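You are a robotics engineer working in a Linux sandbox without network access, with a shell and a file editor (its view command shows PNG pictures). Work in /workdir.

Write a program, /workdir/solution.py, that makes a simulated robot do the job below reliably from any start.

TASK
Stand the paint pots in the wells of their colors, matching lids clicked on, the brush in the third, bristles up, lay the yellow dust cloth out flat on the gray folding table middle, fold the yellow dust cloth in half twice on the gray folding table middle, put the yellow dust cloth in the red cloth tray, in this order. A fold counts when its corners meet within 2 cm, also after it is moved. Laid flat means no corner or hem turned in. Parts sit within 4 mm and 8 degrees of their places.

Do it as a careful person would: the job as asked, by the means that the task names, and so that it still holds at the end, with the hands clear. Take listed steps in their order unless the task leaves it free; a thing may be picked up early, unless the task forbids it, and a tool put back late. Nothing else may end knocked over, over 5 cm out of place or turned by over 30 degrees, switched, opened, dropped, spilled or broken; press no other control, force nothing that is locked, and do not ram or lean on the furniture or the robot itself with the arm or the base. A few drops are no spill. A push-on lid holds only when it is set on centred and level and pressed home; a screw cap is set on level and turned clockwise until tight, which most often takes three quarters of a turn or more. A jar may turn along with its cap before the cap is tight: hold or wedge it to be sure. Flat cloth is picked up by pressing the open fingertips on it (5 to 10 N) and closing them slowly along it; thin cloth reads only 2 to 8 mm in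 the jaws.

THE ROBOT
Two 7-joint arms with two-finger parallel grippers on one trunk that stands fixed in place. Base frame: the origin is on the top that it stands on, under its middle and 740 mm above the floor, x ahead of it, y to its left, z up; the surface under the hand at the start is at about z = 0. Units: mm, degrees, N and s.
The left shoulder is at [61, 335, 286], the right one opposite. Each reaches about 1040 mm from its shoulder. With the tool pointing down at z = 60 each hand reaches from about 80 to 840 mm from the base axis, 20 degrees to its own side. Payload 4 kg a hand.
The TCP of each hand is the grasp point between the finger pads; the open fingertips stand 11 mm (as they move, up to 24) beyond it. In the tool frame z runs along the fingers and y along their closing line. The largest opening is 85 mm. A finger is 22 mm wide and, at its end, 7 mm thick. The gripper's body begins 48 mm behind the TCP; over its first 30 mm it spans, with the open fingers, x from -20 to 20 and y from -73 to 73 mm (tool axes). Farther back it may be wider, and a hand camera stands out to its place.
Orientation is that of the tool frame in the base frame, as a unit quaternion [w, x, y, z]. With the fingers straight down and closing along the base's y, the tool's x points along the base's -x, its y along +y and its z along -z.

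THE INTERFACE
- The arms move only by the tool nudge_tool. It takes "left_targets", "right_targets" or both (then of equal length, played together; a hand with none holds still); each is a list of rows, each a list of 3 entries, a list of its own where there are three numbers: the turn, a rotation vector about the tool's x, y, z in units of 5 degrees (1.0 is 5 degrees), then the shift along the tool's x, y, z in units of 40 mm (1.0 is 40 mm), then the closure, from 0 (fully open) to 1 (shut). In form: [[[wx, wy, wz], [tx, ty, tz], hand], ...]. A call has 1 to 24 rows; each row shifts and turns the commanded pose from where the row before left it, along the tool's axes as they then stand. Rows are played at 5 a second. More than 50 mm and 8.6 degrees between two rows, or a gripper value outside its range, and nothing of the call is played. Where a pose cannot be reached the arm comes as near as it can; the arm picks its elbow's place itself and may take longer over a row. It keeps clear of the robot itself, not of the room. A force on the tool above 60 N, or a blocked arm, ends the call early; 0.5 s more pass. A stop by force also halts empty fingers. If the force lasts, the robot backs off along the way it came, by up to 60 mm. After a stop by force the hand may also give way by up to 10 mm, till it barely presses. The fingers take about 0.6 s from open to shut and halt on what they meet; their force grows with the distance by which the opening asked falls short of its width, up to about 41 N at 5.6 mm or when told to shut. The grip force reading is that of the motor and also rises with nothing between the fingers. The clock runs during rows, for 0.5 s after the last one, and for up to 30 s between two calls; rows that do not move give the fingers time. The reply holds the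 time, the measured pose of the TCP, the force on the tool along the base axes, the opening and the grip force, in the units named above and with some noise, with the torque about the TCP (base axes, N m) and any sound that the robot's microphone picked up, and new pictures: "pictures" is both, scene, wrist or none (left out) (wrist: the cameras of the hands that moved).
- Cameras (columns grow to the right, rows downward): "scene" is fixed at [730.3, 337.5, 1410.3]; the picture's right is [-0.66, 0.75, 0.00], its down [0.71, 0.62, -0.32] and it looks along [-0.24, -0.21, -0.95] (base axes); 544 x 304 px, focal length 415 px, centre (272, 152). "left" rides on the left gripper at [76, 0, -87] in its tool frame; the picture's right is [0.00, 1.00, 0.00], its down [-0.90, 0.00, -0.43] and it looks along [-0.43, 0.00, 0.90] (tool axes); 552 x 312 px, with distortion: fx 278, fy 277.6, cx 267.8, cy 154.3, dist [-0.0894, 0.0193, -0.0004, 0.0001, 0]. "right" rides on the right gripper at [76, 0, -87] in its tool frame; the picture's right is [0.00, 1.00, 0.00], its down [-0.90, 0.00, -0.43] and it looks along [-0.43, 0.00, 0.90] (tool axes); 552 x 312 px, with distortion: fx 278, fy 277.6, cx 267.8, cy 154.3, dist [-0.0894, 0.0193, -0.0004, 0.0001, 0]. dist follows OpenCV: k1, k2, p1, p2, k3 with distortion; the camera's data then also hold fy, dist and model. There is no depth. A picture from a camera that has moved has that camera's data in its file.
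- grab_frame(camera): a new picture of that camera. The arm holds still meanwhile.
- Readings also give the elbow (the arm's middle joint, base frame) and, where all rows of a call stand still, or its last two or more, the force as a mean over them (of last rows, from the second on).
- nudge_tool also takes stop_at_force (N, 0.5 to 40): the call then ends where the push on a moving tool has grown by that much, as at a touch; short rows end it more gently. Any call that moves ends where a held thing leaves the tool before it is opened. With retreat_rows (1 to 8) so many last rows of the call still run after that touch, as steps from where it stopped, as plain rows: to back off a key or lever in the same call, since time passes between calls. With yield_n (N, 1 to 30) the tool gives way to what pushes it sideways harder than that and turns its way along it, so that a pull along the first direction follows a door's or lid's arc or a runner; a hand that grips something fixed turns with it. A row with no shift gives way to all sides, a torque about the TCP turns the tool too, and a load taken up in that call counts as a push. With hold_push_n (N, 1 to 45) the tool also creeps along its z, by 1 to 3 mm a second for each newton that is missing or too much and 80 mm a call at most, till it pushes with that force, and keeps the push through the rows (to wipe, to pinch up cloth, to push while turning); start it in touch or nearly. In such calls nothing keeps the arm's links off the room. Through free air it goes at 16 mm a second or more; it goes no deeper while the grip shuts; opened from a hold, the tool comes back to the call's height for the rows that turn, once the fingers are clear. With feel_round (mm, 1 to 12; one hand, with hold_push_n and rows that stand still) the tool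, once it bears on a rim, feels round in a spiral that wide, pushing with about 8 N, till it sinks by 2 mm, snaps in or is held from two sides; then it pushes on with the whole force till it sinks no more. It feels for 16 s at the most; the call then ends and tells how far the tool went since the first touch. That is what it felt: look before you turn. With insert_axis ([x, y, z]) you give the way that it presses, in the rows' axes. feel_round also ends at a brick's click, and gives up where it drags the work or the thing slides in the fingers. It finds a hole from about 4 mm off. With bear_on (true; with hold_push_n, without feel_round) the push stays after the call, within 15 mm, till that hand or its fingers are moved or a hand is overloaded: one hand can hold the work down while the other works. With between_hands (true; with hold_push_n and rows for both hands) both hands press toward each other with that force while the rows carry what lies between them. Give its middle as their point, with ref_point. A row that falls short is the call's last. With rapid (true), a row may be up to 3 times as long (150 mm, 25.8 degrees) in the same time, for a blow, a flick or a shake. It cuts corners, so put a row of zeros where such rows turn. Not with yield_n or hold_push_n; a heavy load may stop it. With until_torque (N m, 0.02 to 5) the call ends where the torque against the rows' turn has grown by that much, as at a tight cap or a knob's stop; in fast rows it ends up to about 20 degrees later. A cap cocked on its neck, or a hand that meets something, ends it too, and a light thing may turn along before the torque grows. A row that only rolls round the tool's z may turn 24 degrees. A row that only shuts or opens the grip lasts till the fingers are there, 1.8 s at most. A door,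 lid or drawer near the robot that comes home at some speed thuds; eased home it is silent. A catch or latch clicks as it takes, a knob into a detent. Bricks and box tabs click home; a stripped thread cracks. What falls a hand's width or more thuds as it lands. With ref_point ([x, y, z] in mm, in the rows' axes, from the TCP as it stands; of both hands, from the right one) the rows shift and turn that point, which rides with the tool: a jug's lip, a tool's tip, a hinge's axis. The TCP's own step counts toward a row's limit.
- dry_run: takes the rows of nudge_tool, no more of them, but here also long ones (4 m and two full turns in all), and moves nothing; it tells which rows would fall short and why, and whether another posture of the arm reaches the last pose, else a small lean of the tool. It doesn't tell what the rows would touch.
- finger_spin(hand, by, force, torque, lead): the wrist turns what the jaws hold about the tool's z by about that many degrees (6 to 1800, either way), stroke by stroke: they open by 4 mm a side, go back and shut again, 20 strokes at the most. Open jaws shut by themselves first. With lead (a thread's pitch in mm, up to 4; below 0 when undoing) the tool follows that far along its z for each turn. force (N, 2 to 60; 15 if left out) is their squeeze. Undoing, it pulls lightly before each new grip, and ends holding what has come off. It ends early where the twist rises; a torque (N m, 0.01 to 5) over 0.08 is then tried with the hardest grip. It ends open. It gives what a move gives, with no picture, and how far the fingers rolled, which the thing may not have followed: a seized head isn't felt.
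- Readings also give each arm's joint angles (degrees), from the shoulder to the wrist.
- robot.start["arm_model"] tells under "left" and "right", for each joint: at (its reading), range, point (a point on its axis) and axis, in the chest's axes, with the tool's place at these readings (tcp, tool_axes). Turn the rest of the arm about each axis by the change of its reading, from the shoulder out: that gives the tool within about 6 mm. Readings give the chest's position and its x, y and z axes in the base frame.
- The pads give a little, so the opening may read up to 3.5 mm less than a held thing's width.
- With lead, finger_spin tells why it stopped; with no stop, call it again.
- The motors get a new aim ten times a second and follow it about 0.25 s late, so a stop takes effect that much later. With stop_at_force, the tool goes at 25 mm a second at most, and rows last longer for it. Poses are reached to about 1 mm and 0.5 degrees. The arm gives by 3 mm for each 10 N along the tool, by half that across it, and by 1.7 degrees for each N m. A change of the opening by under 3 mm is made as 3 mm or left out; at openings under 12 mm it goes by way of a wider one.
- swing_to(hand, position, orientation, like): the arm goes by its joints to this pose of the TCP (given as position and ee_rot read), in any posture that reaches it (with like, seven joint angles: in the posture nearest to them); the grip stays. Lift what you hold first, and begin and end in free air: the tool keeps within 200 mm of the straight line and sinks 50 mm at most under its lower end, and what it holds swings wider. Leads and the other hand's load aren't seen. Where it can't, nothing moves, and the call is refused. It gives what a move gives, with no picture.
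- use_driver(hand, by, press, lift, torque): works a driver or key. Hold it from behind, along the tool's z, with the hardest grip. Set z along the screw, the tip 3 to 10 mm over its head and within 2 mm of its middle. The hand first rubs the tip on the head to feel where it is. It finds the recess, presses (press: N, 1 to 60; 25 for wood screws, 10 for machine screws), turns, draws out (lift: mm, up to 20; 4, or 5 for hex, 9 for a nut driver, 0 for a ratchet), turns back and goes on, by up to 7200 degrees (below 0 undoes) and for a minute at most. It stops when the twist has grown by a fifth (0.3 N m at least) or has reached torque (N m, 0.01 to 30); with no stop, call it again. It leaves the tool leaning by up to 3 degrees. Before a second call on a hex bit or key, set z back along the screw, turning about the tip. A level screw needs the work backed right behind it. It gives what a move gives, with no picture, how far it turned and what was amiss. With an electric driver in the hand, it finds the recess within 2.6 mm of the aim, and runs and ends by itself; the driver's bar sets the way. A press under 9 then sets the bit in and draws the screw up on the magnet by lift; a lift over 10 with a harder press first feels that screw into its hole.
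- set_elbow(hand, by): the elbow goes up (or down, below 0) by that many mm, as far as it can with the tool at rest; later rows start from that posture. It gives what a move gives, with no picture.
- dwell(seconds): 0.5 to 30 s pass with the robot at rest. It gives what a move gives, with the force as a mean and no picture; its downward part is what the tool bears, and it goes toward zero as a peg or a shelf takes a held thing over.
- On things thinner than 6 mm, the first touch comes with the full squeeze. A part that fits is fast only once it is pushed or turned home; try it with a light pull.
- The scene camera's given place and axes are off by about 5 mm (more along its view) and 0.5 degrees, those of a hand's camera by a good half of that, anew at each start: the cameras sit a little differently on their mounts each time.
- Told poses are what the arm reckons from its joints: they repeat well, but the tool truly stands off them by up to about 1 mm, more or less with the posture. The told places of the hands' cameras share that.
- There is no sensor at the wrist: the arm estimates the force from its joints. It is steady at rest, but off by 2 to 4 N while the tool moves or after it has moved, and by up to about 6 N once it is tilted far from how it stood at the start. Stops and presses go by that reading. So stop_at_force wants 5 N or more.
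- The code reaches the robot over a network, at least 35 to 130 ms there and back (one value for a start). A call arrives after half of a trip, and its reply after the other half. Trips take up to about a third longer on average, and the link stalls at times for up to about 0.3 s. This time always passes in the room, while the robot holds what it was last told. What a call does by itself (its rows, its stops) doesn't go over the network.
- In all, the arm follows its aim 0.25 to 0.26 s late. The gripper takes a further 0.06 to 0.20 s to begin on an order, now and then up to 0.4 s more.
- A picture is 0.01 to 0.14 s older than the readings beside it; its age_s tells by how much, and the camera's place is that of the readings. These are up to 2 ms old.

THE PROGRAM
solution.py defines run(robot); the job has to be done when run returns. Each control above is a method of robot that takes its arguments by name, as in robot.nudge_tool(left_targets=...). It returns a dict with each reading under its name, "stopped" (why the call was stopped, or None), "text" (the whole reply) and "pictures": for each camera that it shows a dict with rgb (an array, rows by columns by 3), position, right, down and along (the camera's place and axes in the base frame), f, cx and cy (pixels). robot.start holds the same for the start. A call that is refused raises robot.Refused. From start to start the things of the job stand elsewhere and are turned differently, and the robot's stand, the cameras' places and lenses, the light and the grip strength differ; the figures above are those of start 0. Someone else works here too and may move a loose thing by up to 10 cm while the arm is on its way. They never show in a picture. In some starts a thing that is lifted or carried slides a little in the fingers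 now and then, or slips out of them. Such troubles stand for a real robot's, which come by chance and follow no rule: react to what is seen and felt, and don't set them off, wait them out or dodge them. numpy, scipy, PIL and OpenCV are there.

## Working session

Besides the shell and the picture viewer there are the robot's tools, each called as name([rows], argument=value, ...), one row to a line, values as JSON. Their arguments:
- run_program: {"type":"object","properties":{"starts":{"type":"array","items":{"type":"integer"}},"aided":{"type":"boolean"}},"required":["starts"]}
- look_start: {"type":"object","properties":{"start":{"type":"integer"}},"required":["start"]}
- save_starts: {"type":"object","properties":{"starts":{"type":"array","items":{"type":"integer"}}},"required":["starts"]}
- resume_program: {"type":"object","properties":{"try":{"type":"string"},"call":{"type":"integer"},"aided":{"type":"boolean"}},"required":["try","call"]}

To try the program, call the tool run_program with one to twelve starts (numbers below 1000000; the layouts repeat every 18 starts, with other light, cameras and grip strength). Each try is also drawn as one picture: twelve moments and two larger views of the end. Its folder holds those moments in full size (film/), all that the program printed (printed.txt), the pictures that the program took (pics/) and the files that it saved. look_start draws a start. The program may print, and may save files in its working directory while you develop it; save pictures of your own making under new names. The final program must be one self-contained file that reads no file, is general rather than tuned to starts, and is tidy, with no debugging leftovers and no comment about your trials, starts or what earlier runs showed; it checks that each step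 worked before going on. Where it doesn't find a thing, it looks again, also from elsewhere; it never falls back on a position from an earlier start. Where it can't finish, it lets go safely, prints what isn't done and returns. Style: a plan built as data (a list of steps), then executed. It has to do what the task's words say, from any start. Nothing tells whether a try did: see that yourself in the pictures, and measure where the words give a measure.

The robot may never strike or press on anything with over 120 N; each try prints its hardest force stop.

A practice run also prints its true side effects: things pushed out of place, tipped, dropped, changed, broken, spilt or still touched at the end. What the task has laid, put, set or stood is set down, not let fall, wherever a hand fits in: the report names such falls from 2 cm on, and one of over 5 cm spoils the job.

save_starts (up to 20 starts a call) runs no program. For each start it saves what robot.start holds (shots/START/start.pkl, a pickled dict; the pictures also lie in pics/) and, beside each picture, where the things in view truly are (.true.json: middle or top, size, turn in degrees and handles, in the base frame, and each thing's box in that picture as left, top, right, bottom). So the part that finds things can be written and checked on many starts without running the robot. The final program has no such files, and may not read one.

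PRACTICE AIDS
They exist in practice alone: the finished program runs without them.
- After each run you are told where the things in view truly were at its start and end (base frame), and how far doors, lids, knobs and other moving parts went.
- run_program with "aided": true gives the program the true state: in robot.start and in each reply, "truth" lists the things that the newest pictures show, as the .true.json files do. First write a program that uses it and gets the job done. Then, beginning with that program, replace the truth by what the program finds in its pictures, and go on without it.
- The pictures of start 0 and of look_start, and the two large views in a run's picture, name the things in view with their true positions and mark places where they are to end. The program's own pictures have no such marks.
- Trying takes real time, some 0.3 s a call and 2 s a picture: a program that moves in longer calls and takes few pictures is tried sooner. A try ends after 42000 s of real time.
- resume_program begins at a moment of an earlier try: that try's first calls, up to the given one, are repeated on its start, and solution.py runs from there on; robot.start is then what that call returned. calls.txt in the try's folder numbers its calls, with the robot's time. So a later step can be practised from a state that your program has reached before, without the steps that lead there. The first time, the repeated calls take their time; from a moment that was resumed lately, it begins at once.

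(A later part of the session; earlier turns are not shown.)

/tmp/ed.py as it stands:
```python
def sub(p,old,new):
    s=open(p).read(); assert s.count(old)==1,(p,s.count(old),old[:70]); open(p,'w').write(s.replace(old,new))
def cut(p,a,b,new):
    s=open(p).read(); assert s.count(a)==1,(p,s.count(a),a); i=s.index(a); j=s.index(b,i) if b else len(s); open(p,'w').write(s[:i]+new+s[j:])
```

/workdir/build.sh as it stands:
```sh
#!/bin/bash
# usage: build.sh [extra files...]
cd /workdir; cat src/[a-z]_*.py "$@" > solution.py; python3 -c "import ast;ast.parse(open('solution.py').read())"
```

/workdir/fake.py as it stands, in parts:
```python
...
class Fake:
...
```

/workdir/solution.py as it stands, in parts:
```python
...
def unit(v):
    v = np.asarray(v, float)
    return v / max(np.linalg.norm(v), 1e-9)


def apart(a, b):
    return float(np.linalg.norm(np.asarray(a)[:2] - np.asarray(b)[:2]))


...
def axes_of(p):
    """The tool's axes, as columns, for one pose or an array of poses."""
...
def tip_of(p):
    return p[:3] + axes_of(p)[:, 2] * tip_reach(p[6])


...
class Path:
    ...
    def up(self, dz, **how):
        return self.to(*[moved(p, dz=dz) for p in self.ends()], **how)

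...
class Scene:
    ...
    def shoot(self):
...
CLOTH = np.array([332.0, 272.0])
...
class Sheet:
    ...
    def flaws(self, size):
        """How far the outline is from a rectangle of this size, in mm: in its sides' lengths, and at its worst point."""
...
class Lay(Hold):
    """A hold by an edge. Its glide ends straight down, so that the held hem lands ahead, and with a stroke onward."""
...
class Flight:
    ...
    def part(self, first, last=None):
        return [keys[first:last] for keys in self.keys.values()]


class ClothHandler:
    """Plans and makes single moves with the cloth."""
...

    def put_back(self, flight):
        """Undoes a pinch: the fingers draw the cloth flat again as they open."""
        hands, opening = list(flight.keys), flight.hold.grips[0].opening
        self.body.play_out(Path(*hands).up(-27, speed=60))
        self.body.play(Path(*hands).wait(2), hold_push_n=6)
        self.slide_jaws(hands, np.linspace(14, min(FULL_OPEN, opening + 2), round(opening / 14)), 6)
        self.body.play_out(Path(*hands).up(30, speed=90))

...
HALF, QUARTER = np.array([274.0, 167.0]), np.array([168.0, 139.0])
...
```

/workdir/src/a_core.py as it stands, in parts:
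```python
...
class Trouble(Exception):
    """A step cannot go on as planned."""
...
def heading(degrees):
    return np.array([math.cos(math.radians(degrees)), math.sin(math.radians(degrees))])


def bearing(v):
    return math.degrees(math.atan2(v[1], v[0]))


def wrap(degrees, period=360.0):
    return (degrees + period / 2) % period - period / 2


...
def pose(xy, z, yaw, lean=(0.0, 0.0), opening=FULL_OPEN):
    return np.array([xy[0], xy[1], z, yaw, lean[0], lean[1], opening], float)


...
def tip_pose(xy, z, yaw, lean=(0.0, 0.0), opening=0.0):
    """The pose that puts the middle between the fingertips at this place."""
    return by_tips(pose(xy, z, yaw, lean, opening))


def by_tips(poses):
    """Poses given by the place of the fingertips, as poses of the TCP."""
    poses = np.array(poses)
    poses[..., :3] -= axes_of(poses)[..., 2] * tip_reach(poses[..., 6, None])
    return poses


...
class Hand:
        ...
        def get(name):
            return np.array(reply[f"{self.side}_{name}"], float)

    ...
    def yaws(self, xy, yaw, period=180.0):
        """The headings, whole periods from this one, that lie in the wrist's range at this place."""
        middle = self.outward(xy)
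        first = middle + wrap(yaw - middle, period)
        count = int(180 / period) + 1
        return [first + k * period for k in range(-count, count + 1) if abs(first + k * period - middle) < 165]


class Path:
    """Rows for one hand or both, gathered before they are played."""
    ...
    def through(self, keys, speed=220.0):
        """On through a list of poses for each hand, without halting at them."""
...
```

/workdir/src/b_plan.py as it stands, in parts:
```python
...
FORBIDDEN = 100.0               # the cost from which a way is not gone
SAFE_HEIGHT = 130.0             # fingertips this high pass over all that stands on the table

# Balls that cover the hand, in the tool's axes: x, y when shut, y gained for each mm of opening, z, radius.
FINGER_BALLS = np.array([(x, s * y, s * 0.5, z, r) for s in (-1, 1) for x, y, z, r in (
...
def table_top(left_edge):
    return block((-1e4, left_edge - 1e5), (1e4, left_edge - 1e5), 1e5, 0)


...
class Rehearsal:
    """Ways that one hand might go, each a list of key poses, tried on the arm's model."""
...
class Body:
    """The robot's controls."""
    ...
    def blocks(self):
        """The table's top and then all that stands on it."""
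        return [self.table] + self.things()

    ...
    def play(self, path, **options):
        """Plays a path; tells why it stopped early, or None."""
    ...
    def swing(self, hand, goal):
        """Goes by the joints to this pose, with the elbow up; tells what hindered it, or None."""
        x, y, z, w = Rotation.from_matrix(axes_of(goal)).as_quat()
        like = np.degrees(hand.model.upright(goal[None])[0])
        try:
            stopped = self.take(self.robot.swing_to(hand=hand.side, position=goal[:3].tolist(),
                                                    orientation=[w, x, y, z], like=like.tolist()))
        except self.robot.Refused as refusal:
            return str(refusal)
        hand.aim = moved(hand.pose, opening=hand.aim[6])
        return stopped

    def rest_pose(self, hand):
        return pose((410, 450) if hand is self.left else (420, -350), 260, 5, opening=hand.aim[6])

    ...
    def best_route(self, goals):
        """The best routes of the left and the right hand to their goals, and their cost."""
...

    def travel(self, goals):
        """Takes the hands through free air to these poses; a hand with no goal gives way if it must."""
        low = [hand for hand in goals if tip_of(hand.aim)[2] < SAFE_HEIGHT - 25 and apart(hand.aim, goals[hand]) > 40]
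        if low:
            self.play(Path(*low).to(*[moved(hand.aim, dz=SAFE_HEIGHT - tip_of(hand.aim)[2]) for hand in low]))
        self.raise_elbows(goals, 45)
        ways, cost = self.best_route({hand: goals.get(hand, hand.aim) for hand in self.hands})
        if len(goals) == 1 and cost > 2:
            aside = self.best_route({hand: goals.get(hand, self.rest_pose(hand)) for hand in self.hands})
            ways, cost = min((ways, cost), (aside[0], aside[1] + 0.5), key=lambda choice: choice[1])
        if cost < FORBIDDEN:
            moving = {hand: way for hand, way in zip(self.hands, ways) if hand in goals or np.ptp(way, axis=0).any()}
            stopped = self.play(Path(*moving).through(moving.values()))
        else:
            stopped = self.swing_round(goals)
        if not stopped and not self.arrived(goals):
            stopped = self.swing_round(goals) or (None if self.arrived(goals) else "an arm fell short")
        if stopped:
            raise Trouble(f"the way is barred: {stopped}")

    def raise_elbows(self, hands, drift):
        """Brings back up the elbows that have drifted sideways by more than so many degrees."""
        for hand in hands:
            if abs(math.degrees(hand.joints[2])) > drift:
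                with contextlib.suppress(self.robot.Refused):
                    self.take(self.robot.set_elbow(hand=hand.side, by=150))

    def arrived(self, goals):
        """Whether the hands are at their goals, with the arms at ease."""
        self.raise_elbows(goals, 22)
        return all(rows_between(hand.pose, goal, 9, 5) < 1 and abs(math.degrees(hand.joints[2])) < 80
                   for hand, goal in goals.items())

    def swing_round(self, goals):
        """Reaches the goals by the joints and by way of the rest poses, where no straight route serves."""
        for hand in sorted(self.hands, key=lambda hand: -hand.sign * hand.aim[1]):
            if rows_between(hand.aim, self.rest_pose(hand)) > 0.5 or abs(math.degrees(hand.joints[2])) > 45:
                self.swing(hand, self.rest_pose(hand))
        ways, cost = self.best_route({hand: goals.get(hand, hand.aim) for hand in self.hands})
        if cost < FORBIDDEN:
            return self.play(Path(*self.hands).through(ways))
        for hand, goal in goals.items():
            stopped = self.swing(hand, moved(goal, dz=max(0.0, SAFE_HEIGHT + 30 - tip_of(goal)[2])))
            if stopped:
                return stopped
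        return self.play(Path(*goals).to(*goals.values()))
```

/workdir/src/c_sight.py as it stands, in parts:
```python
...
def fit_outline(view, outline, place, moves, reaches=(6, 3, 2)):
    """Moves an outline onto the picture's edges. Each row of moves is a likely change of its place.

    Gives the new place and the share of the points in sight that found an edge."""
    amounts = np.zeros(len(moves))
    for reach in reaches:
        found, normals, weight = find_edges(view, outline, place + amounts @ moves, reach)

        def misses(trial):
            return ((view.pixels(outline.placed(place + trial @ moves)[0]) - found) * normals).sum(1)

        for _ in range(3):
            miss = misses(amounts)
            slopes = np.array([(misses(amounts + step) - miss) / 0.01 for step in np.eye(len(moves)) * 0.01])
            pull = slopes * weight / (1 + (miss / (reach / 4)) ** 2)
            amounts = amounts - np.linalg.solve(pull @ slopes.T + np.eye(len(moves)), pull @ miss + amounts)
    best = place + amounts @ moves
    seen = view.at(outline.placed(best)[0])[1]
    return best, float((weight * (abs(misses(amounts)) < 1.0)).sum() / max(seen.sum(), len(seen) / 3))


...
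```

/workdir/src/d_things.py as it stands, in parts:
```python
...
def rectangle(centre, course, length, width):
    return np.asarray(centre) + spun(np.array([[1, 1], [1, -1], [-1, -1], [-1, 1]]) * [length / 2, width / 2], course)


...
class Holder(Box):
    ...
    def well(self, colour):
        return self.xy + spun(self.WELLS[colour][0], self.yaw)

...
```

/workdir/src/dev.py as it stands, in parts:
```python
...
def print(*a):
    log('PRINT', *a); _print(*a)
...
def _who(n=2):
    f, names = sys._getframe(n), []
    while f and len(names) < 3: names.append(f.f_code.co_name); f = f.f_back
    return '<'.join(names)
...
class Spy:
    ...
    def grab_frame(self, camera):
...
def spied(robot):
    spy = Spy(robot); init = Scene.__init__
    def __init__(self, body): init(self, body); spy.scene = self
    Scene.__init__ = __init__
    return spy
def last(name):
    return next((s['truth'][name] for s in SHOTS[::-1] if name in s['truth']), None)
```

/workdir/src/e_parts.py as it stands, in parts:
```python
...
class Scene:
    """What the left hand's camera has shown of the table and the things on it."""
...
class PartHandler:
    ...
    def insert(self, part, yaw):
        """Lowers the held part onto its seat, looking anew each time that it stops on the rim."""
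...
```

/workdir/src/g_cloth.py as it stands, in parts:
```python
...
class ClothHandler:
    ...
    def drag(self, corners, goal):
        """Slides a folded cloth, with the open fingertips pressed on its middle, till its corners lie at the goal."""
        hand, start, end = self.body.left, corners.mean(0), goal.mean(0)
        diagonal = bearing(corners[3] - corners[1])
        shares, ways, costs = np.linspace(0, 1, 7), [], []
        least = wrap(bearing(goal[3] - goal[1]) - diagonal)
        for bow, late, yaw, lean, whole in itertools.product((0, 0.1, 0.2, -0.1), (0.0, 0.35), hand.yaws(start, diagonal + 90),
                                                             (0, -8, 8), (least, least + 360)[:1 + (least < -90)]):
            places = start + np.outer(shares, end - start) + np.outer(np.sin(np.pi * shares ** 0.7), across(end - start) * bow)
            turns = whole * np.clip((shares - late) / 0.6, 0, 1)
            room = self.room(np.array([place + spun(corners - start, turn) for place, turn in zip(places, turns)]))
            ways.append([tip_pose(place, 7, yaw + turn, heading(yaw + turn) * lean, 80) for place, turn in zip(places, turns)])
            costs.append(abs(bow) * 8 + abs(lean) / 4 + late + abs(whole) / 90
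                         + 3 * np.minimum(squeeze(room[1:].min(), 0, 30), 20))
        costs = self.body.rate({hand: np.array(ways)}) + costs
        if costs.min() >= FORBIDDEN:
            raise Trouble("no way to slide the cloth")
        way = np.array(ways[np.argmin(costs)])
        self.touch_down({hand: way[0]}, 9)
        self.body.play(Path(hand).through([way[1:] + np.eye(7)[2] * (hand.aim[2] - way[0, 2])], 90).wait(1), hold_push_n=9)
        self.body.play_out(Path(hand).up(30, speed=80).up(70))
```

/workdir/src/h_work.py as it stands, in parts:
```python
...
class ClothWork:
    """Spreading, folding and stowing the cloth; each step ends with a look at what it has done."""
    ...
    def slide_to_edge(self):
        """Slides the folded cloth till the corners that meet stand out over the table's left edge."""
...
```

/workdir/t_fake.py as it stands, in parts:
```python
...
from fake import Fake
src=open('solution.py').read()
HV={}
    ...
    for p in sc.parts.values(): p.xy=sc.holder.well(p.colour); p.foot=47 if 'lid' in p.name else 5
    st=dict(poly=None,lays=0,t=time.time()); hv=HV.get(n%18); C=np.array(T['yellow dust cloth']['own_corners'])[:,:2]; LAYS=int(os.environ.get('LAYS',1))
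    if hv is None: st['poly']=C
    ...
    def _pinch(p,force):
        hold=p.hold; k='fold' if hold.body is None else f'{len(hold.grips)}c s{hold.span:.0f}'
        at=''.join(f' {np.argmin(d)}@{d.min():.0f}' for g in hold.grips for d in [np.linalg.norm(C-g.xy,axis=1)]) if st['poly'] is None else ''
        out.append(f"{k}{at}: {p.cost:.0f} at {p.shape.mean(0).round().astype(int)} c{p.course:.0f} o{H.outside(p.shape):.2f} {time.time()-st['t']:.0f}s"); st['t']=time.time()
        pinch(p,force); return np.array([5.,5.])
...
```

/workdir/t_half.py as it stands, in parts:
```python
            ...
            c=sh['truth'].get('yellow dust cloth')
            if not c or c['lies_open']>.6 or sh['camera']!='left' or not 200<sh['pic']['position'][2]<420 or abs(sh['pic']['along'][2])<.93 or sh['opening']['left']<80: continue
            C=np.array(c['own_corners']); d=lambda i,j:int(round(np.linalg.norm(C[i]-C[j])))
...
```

```bash
cd /workdir && python3 - <<'E'
import sys; sys.path.insert(0,'/tmp')
from ed import *
p='src/b_plan.py'
cut(p,'''        self.raise_elbows(goals, 45)
''','''        if not stopped and not self.arrived(goals):''','''        self.raise_elbows(goals, 45)
        ways, cost = self.route(goals)
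        if cost >= FORBIDDEN and self.draw_near(goals):
            ways, cost = self.route(goals)
        stopped = self.go(ways) if cost < FORBIDDEN else self.swing_round(goals)
''')
sub(p,'''    def travel(self, goals):
        """Takes the hands through free air to these poses; a hand with no goal gives way if it must."""
''','''    def route(self, goals):
        """The best routes to the goals, and their cost; a hand with no goal gives way if it must."""
        ways, cost = self.best_route({hand: goals.get(hand, hand.aim) for hand in self.hands})
        if len(goals) == 1 and cost > 2:
            aside = self.best_route({hand: goals.get(hand, self.rest_pose(hand)) for hand in self.hands})
            ways, cost = min((ways, cost), (aside[0], aside[1] + 0.5), key=lambda choice: choice[1])
        return ways, cost

    def go(self, ways):
        moving = {hand: way for hand, way in zip(self.hands, ways) if np.ptp(way, axis=0).max() > 1e-6}
        return self.play(Path(*moving).through(moving.values())) if moving else None

    def draw_near(self, goals):
        """Goes a part of the way and sets the elbows right there, since they drift on long ways; tells whether it could."""
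        for shares in ((1, 0.7), (0.7, 1), (0.7, 0.7), (1, 0), (0, 1), (0.4, 0.4)):
            ways, cost = self.best_route({hand: hand.aim + (goals.get(hand, hand.aim) - hand.aim) * share
                                          for hand, share in zip(self.hands, shares)})
            if cost < 8:
                stopped = self.go(ways)
                self.raise_elbows(self.hands, 6)
                return not stopped
        return False

    def travel(self, goals):
        """Takes the hands through free air to these poses."""
''')
sub(p,'''            return self.play(Path(*self.hands).through(ways))
''','''            return self.go(ways)
''')
E
cat > /tmp/d.py <<'E'
import sys; sys.path.insert(0,'/workdir')
from lib import *
import lib
from fake import Fake
for n,c,course in((2,(150,130),-75),(4,(220,150),0)):
  r=Fake(n,vars(lib)); b=Body(r); sc=Scene(b); T=r.T; hc=np.array(T['pot holder']['centre'][:2]); sc.middle=hc-(400,34); b.table=table_top(sc.middle[1]+450); sc.holder.xy=hc
  for flip in (0,1):
    Q=rectangle(c,course,139,168)[[[0,1,2,3],[1,0,3,2]][flip]]; W=ClothWork(sc); W.corners=Q
    def rate(ways):
        t=Rehearsal(b.left,ways[b.left],b.blocks()); i=np.argmin(t.cost); print(n,flip,'turn',round(wrap(120-bearing(Q[3]-Q[1]))),{k:round(float(v[i]),1) for k,v in t.parts.items()},t.joints[i].min(0).round(),t.joints[i].max(0).round()); raise Trouble()
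    b.rate=rate
    try: W.slide_to_edge()
    except Trouble: pass
E
python3 /tmp/d.py
```

```text
2 0 turn 65 {'reach': 0.0, 'joints': 0.8, 'trunk': 0.0, 'column': 0.0, 'things': 0.0, 'table': 0.0} [-18.  33.  -6. 103. -11.  13. -24.] [ 56.  44.   5. 141.  -2.  41.  -3.]
2 1 turn -35 {'reach': 0.0, 'joints': 109.0, 'trunk': 0.0, 'column': 0.0, 'things': 0.0, 'table': 0.0} [ -34.   33.  -20.  120.    3.    5. -141.] [ 80.  40.  10. 144.  47.  20. -55.]
4 0 turn -10 {'reach': 0.0, 'joints': 108.0, 'trunk': 0.0, 'column': 0.0, 'things': 0.0, 'table': 0.0} [-39.  34. -19.  98.  -2.   5. -76.] [ 27.  48. -14. 143.  18.  46. -19.]
4 1 turn -110 {'reach': 0.0, 'joints': 0.3, 'trunk': 0.0, 'column': 0.0, 'things': 0.0, 'table': 0.0} [-47.  34. -30. 116.  -1.  10.  -7.] [ 46.  44.  -1. 137.  65.  26. 126.]
```

```bash
cd /workdir && python3 - <<'E'
import sys; sys.path.insert(0,'/tmp')
from ed import *
p='src/g_cloth.py'
sub(p,'''        for bow, late, yaw, lean, whole in itertools.product((0, 0.1, 0.2, -0.1), (0.0, 0.35), hand.yaws(start, diagonal + 90),
                                                             (0, -8, 8), (least, least + 360)[:1 + (least < -90)]):
''','''        for bow, late, yaw, lean, whole in itertools.product((0, 0.12, -0.1, -0.2), (0.0, 0.35), hand.yaws(start, diagonal, 45),
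                                                             (0, -8, 8, -16, 16), (least, least + 360)[:1 + (least < -90)]):
''')
sub(p,'''            costs.append(abs(bow) * 8 + abs(lean) / 4 + late + abs(whole) / 90
''','''            costs.append(abs(bow) * 8 + abs(lean) / 4 + late + abs(whole) / 90 + abs(wrap(yaw - diagonal - 90, 180)) / 20
''')
sub(p,"            ways.append([tip_pose(place, 7, yaw + turn, heading(yaw + turn) * lean, 80) for place, turn in zip(places, turns)])\n",
"            ways.append([pose(place, 7 + abs(lean) * 0.17, yaw + turn, heading(yaw + turn) * lean, 80) for place, turn in zip(places, turns)])\n")
sub(p,'''        costs = self.body.rate({hand: np.array(ways)}) + costs
        if costs.min() >= FORBIDDEN:
            raise Trouble("no way to slide the cloth")
        way = np.array(ways[np.argmin(costs)])
''','''        ways = by_tips(ways)
        costs = self.body.rate({hand: ways}) + costs
        if costs.min() >= FORBIDDEN:
            raise Trouble("no way to slide the cloth")
        way = ways[np.argmin(costs)]
''')
E
./build.sh; (LAYS=2 V=1 python3 t_fake.py 0 1 2 3 4 5 6 7 8 > /tmp/a.txt 2>&1 &  LAYS=2 V=1 python3 t_fake.py 9 10 11 12 13 14 15 16 17 > /tmp/b.txt 2>&1; wait); cat /tmp/a.txt /tmp/b.txt | sed 's/2c s243//g; s/ o0.00//g'
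```

```text
0  [200 100] 249 s |  2@25 3@34: 2 at [230 100] c-45 o0.03 4s | : 6 at [230  70] c90 4s | fold: 5 at [260 100] c-90 4s | fold: 2 at [220 100] c15 1s | tray:0
1  [200 100] 285 s |  2@33 3@35: 7 at [210 100] c-45 o0.02 3s | 2c s303: 8 at [250 130] c-30 o0.06 4s | fold: 16 at [220 100] c45 8s | fold: 5 at [220 100] c-75 5s | tray:0
2  [150 100] 307 s |  2@33 3@27: 6 at [230 100] c-45 o0.11 4s | : 7 at [210 100] c90 4s | fold: 7 at [210 130] c-30 5s | fold: 3 at [150 130] c-75 3s | SWING
 left ['touch_down', 'pinch', '_pinch'] from [([269, 96, 144, -30, -3, 2], [47, 17, 0, 121, -1, 45, -16]), ([420, -350, 260, 5, 0, 0], [-3, 10, 0, 104, 0, 65, 8])] to [('left', [269, 96, 144, -30, -3, 2]), ('right', [150, 165, 143, 150, 0, 0])]
 | tray:2
3  [250  50] 263 s | 2c s161 2@35 3@62: 2 at [270  50] c-90 4s | : 1 at [250  50] c90 6s | fold: 2 at [250  50] c-90 4s | fold: 1 at [250  50] c15 1s | tray:0
4  [200 150] 284 s | 2c s191 2@34 3@72: 6 at [250 120] c-45 o0.06 4s | : 6 at [210 120] c120 o0.03 4s | fold: 9 at [240 120] c-75 3s | fold: 7 at [220 150] c0 1s | tray:0 | SWING
 left ['look', 'see', 'stow'] from [([577, 87, 175, -60, 10, -22], [6, 33, -14, 93, -15, 39, 54]), ([420, -350, 260, 5, 0, 0], [-3, 10, 0, 104, 0, 66, 8])] to [('left', [566, 88, 169, -60, 13, -22])]

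5  [250  50] 269 s | 2c s191 2@36 3@32: 6 at [250  50] c-60 3s | : 2 at [250  50] c105 5s | fold: 1 at [290  50] c-90 4s | fold: 0 at [250  50] c15 2s | tray:2
6  [200 150] 283 s |  2@32 3@31: 4 at [250 120] c-45 o0.08 6s | : 6 at [210 120] c120 o0.03 4s | fold: 9 at [240 120] c-75 3s | fold: 8 at [220 150] c0 1s | tray:2
7  [200 150] 256 s | 2c s173 2@6 3@35: 2 at [270 150] c-90 11s | : 2 at [270 150] c-90 o0.03 4s | fold: 8 at [240 120] c-75 3s | fold: 8 at [220 150] c0 1s | tray:0
8  [200 100] 260 s |  2@33 3@34: 2 at [250  70] c-90 4s | : 3 at [250  70] c90 7s | fold: 3 at [240  70] c-90 4s | fold: 2 at [220 100] c15 1s | tray:0
9  [150  50] 278 s |  2@32 3@33: 8 at [230  50] c-75 o0.07 3s | : 6 at [230  80] c135 o0.13 5s | fold: 8 at [230  20] c-15 4s | fold: 6 at [190  80] c-105 2s | tray:0
10  [250 100] 254 s |  2@33 3@34: 1 at [250 100] c-45 o0.01 5s | : 4 at [290 100] c75 o0.01 4s | fold: 7 at [250 100] c-75 3s | fold: 4 at [250 100] c15 2s | tray:2
11  [250 150] 291 s |  2@33 3@35: 5 at [290 150] c-45 o0.04 4s | : 6 at [210 120] c120 o0.05 4s | fold: 3 at [250 120] c-30 4s | fold: 3 at [270 120] c-120 2s | tray:0
12  [250 100] 255 s |  2@33 3@34: 0 at [250 100] c-45 o0.01 5s | : 5 at [290  70] c75 o0.03 5s | fold: 6 at [250 100] c-75 3s | fold: 4 at [250 100] c15 1s | tray:0
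13  [250  50] 264 s | 2c s191 2@58 3@32: 1 at [250  50] c-90 4s | : 3 at [250  50] c90 4s | fold: 1 at [290  50] c-90 4s | fold: 0 at [250  50] c15 3s | tray:2
14 (true) [200 100] 300 s | : 3 at [230 100] c-60 o0.02 4s | : 4 at [210 130] c120 o0.03 5s | fold: 4 at [240 130] c-30 5s | fold: 4 at [200  70] c45 2s | SWING
 left ['touch_down', 'pinch', '_pinch'] from [([300, 95, 143, -30, 0, 0], [44, 17, 0, 121, 0, 42, -14]), ([420, -350, 260, 5, 0, 0], [-3, 10, 0, 104, 0, 65, 8])] to [('left', [300, 95, 143, -30, 0, 0]), ('right', [181, 164, 144, 150, 3, -2])]
 | tray:2
15  [200 150] 289 s |  2@36 3@32: 8 at [270 150] c-45 o0.09 4s | : 7 at [230 120] c135 o0.05 4s | fold: 13 at [240 180] c-30 7s | fold: 6 at [220 120] c45 5s | tray:0
16  [200 100] 299 s |  2@34 3@22: 5 at [250 100] c-60 o0.04 5s | : 4 at [250  70] c105 o0.04 5s | fold: 5 at [220 130] c-30 4s | fold: 4 at [200  70] c45 2s | SWING
 left ['touch_down', 'pinch', '_pinch'] from [([279, 96, 144, -30, -3, 2], [45, 18, 0, 120, -1, 46, -15]), ([420, -350, 260, 5, 0, 0], [-3, 10, 0, 104, 0, 65, 8])] to [('left', [279, 96, 144, -30, -3, 2]), ('right', [160, 165, 143, 150, 0, 0])]
 | tray:0
17 (true) [250 100] 266 s | : 4 at [290 100] c-105 o0.01 5s | : 5 at [290 100] c75 o0.01 4s | fold: 7 at [250 100] c-75 4s | fold: 4 at [250 100] c15 2s | tray:2
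```

```bash
cd /workdir && python3 - <<'E'
import sys; sys.path.insert(0,'/tmp')
from ed import *
p='src/b_plan.py'
sub(p,'''        if cost >= FORBIDDEN and self.draw_near(goals):
            ways, cost = self.route(goals)
''','''        for _ in range(3):
            if cost >= FORBIDDEN and self.draw_near(goals):
                ways, cost = self.route(goals)
''')
E
cat > /tmp/r.py <<'E'
import sys; sys.path.insert(0,'/workdir')
from lib import *
import lib
from fake import Fake
r=Fake(4,vars(lib)); b=Body(r); sc=Scene(b); T=r.T; hc=np.array(T['pot holder']['centre'][:2]); sc.middle=hc-(400,34); b.table=table_top(sc.middle[1]+450)
sc.holder.xy=hc; sc.tray.xy=np.array(T['red cloth tray']['centre'][:2]); sc.tray.yaw=180
for p in sc.parts.values(): p.xy=sc.holder.well(p.colour); p.foot=47 if 'lid' in p.name else 5
b.left.aim=np.array([577, 87, 175, -60, 10, -22,85.]); b.left.joints=np.radians([6, 33, -14, 93, -15, 39, 54]); g=np.array([566, 88, 169, -60, 13, -22,85.])
print(Rehearsal(b.left,[[g]],b.blocks()).parts, b.route({b.left:g})[1], hc)
E
python3 /tmp/r.py; ./build.sh; (LAYS=2 V=1 python3 t_fake.py 2 4 > /tmp/a.txt 2>&1 &  LAYS=2 V=1 python3 t_fake.py 14 16 > /tmp/b.txt 2>&1; wait); cat /tmp/a.txt /tmp/b.txt | sed 's/2c s243//g; s/ o0.00//g' | cut -c1-300
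```

```text
{'reach': array([0.]), 'joints': array([0.]), 'trunk': array([0.]), 'column': array([0.]), 'things': array([0.]), 'table': array([0.])} 0.08171980619379826 [600. 184.]
2  [150 100] 307 s |  2@33 3@27: 6 at [230 100] c-45 o0.11 4s | : 7 at [210 100] c90 4s | fold: 7 at [210 130] c-30 6s | fold: 3 at [150 130] c-75 3s | SWING
 left ['touch_down', 'pinch', '_pinch'] from [([269, 96, 144, -30, -3, 2], [47, 17, 0, 121, -1, 45, -16]), ([420, -350, 260, 5, 0, 0], [-3, 10, 0, 104, 0, 65, 8])] to [('left', [269, 96, 144, -30, -3, 2]), ('right', [150, 165, 143, 150, 0, 0])]
 | tray:2
4  [200 150] 284 s | 2c s191 2@34 3@72: 6 at [250 120] c-45 o0.06 4s | : 6 at [210 120] c120 o0.03 5s | fold: 9 at [240 120] c-75 3s | fold: 7 at [220 150] c0 1s | tray:0 | SWING
 left ['look', 'see', 'stow'] from [([577, 87, 175, -60, 10, -22], [6, 33, -14, 93, -15, 39, 54]), ([420, -350, 260, 5, 0, 0], [-3, 10, 0, 104, 0, 66, 8])] to [('left', [566, 88, 169, -60, 13, -22])]

14 (true) [200 100] 300 s | : 3 at [230 100] c-60 o0.02 4s | : 4 at [210 130] c120 o0.03 5s | fold: 4 at [240 130] c-30 5s | fold: 4 at [200  70] c45 3s | SWING
 left ['touch_down', 'pinch', '_pinch'] from [([300, 95, 143, -30, 0, 0], [44, 17, 0, 121, 0, 42, -14]), ([420, -350, 260, 5, 0, 0], [-3, 10, 0, 104, 0, 65, 8])] to [('left', [300, 95, 143, -30, 0, 0]), ('right', [181, 164, 144, 150, 3, -2])]
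 | tray:2
16  [200 100] 299 s |  2@34 3@22: 5 at [250 100] c-60 o0.04 5s | : 4 at [250  70] c105 o0.04 5s | fold: 5 at [220 130] c-30 4s | fold: 4 at [200  70] c45 3s | SWING
 left ['touch_down', 'pinch', '_pinch'] from [([279, 96, 144, -30, -3, 2], [45, 18, 0, 120, -1, 46, -15]), ([420, -350, 260, 5, 0, 0], [-3, 10, 0, 104, 0, 65, 8])] to [('left', [279, 96, 144, -30, -3, 2]), ('right', [160, 165, 143, 150, 0, 0])]
 | tray:0
```

```bash
cd /workdir && python3 - <<'E'
import sys; sys.path.insert(0,'/tmp')
from ed import *
p='src/b_plan.py'
sub(p,'''        for _ in range(3):
            if cost >= FORBIDDEN and self.draw_near(goals):
                ways, cost = self.route(goals)
''','''        if cost >= FORBIDDEN and self.draw_near(goals):
            ways, cost = self.route(goals)
''')
sub(p,'''        x, y, z, w = Rotation.from_matrix(axes_of(goal)).as_quat()
        like =''','''        if tip_of(hand.aim)[2] < SWING_HEIGHT - 10:
            self.play(Path(hand).up(SWING_HEIGHT - tip_of(hand.aim)[2]))
        x, y, z, w = Rotation.from_matrix(axes_of(goal)).as_quat()
        like =''')
sub(p,"max(0.0, SAFE_HEIGHT + 30 - tip_of(goal)[2])","max(0.0, SWING_HEIGHT - tip_of(goal)[2])")
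sub(p,'''over all that stands on the table
''','''over all that stands on the table
SWING_HEIGHT = 180.0            # and from this height they do so in a swing, which may sink
''')
E
cat > src/dev2.py <<'E'
class Cap(BaseException): pass
_run, _take = run, Body.take
def _capped(self, reply):
    r = _take(self, reply)
    if reply['clock'] > CAP: raise Cap()
    return r
Body.take = _capped
LAY = {}
def cloth_line(tag):
    c = SHOTS[-1]['truth'].get('yellow dust cloth')
    if not c: return f'{tag} no truth'
    C = np.array(c['own_corners']); d = lambda i, j: int(round(np.linalg.norm(C[i] - C[j])))
    D = {f'{i}{j}': d(i, j) for i, j in ((0, 3), (1, 2), (0, 1), (2, 3), (0, 2), (1, 3))}
    if max(D.values()) < 90:
        ds = f'SPREAD {max(D.values())}'
        if len(LAY.get('order', ())) == 4:
            R = C[LAY['order']]; C = R; ds += f" T{LAY['top']}"
            if 'frame' in LAY: X = ((R[:, :2] - R[1, :2]) @ LAY['frame']).round().astype(int); ds += f' OB,IT,OT-IB {X[[0, 2, 3]].tolist()}'.replace(', ', ',')
    else: ds = ' '.join(f'{k}:{v}' for k, v in D.items() if (v < 70 or min(D.values()) >= 70) and (c['lies_open'] < .8 or k not in ('02', '13')))
    return f"{tag} n{len(SHOTS) - 1} open {c['lies_open']} top {c['top_z']:.0f} z {str(C[:, 2].astype(int).tolist()).replace(' ', '')} {ds}"
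def watch(cls, name, shoot=None, show=None, before=None):
    f = getattr(cls, name)
    def g(self, *a, **k):
        if before: before(self, *a)
        r = f(self, *a, **k)
        cams = shoot(self, *a) if shoot else ()
        for cam in cams:
            self.body.robot.tag = name; self.body.robot.grab_frame(camera=cam)
        log('EV', round(self.body.reply['clock']), name, show(self, r, *a) if show else '', cloth_line('|') if cams or name == 'see' else '')
        return r
    setattr(cls, name, g)
def _sheet(self, s, *a):
    size = CLOTH if s.area > 60000 or a[0] > 400 else HALF if s.area > 34000 else QUARTER; l, w = s.flaws(size)
    return f"{'' if s.whole else 'PART '}share {s.area / np.prod(size):.2f} sides {l:.0f} worst {w:.0f}"
def _at(grips):
    c = last('yellow dust cloth'); C = np.array(c['own_corners'])[:, :2] if c else np.zeros((4, 2))
    return ' '.join(f'{np.argmin(d)}@{d.min():.0f}' for g in grips for d in [np.linalg.norm(C - g.xy, axis=1)])
def _before(self, fl, force):
    h = fl.hold; c = last('yellow dust cloth'); LAY['at'] = _at(h.grips) if isinstance(h, Lay) else ''
    if not isinstance(h, Lay) and c:
        C = np.array(c['own_corners'])[:, :2]; k = fl.part(0)[0]; u = heading(fl.course - (k[5, 3] - k[0, 3])); back = [i for i in range(4) if (C[i] - C.mean(0)) @ u < 0]
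        if force == 8: LAY['top'] = back
        else:
            top = LAY['top']; LAY['order'] = [i for t, b in ((1, 0), (0, 0), (0, 1), (1, 1)) for i in range(4) if (i in top) == t and (i in back) == b]
            u = heading(fl.course); toward = unit(tip_of(fl.part(0)[1][-1])[:2] - tip_of(k[-1])[:2]); LAY['frame'] = np.c_[u, toward]
_both = lambda s, fl, *a: [h.side for h in fl.keys]
_open = lambda s, r, fl, *a: str([h.opening for h in fl.keys])
watch(ClothWork, 'see', show=_sheet)
watch(ClothHandler, 'pinch', _both, before=_before, show=lambda s, r, fl, f: f'{r} {"".join(h.side[0] for h in fl.keys)} o{fl.hold.grips[0].opening:.0f} {LAY["at"]} span {fl.hold.span:.0f} cost {fl.cost:.0f} at {fl.shape.mean(0).round().astype(int)} c{fl.course:.0f}')
_hang = ClothHandler.hang
def _hung(self, fl):
    _hang(self, fl)
    if self.body.reply['stopped']: log('EV taut at', round(apart(*[tip_of(h.pose) for h in fl.keys])), self.body.reply['stopped'][:40])
ClothHandler.hang = _hung
watch(ClothHandler, 'glide', lambda s, fl: _both(s, fl)[:1], show=_open)
watch(ClothHandler, 'put_back')
watch(ClothHandler, 'pat')
watch(ClothHandler, 'drag', before=lambda *a: LAY.pop('frame', 0))
_out = Body.play_out
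def _outed(self, path):
    r = _out(self, path); who = _who(2)
    if who.startswith('stow'):
        for h in path.hands: self.robot.tag = 'in ' + who.split('<')[0]; self.robot.grab_frame(camera=h.side)
        log('EV', who.split('<')[0], [h.opening for h in path.hands], 'LEFT' if r else '', cloth_line('|'))
    elif r: log('EV left the tool', who)
    return r
Body.play_out = _outed
def run(robot):
    vary(LIST.index(START) if START in LIST else 0)
    try: _run(spied(robot))
    except Cap: log('EV CAP'); _print('CAP')
    except Exception: log('CRASH', traceback.format_exc()); _print('CRASH')
E
cat > src/x8.py <<'E'
LIST = [36, 37, 38, 39, 40, 59, 43, 44, 63, 50, 52, 53]
CAP = 760
def vary(V):
    Lay.OVER, Lay.SLANT = ((28, -4), (28, -8), (23, -4))[V % 3]
    log('VARIANT', Lay.OVER, Lay.SLANT)
E
cat /tmp/t_dev.py | head -20; diff <(sed 's/solution.py/X/' t_fake.py) /tmp/t_dev.py | head -30
```

```text
import sys,os
sys.path.insert(0,'/workdir')
src=open('/workdir/t_fake.py').read().replace("src=open('solution.py').read()","src=open('solution.py').read()").replace("b=Body(r);","os.chdir('/tmp/fk'); b=Body(M['spied'](r));").replace("sc.shoot=V","sc.shoot=lambda:(b.robot.grab_frame('left'),V())[1]")
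os.makedirs('/tmp/fk',exist_ok=True)
exec(src)
1,55c1,5
< import sys,os,time,pickle
< os.environ['OMP_NUM_THREADS']='1'
< import lib,numpy as np,cv2
< from fake import Fake
< src=open('X').read()
< HV={}
< for L,items in pickle.load(open('heaps.pk','rb')).items():
<     v=lib.View.__new__(lib.View); v.__dict__=items[0][1]; HV[L]=v
< for n in map(int,sys.argv[1:]):
<     M={}; exec(src,M); globals().update({k:v for k,v in M.items() if k in 'Body Scene ClothWork ClothHandler rectangle spun Trouble table_top Sheet Corner bearing unit tip_of apart'.split()})
<     r=Fake(n,M); b=Body(r); sc=Scene(b); T=r.T; hc=np.array(T['pot holder']['centre'][:2]); sc.middle=hc-(400,34); b.table=table_top(sc.middle[1]+450)
<     sc.holder.xy=hc; sc.tray.xy=np.array(T['red cloth tray']['centre'][:2]); sc.tray.yaw=T['red cloth tray']['yaw']; sc.tray.find=lambda *a:True
<     for p in sc.parts.values(): p.xy=sc.holder.well(p.colour); p.foot=47 if 'lid' in p.name else 5
<     st=dict(poly=None,lays=0,t=time.time()); hv=HV.get(n%18); C=np.array(T['yellow dust cloth']['own_corners'])[:,:2]; LAYS=int(os.environ.get('LAYS',1))
<     if hv is None: st['poly']=C
<     class V:
<         def plan(s,z,centre,reach,step):
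<             if st['poly'] is None: return hv.plan(z,centre,reach,step)
<             line=np.arange(-reach,reach+.5); g=np.stack(np.meshgrid(centre[0]+line,centre[1]+line,indexing='ij'),-1); m=np.zeros(g.shape[:2],'u1')
<             cv2.fillPoly(m,[np.round(st['poly']-g[0,0])[:,::-1].astype('i4')],1)
<             return g,(m[...,None]*np.array([0,.24,-1.3])).astype('f4'),np.ones(m.shape,bool)
<     sc.shoot=V
<     W=ClothWork(sc); H=W.handler; glide,drag,pinch,tf=H.glide,H.drag,H.pinch,W.tray_flight; out=[]
<     def _glide(p):
<         glide(p); Q=p.shape; h=p.hold
<         if h.body is None: st['poly']=rectangle(Q.mean(0),p.course,h.length+4,h.width)
<         elif len(h.grips)==2:
<             w=272 if h.width<300 else 332; P=rectangle(Q.mean(0),p.course,604-w,w); st['lays']+=1
<             if st['lays']<LAYS or h.span<235: P=np.vstack([P[0]+(P[3]-P[0])*.1,P[0]+(P[1]-P[0])*.15,P[1:]])
```

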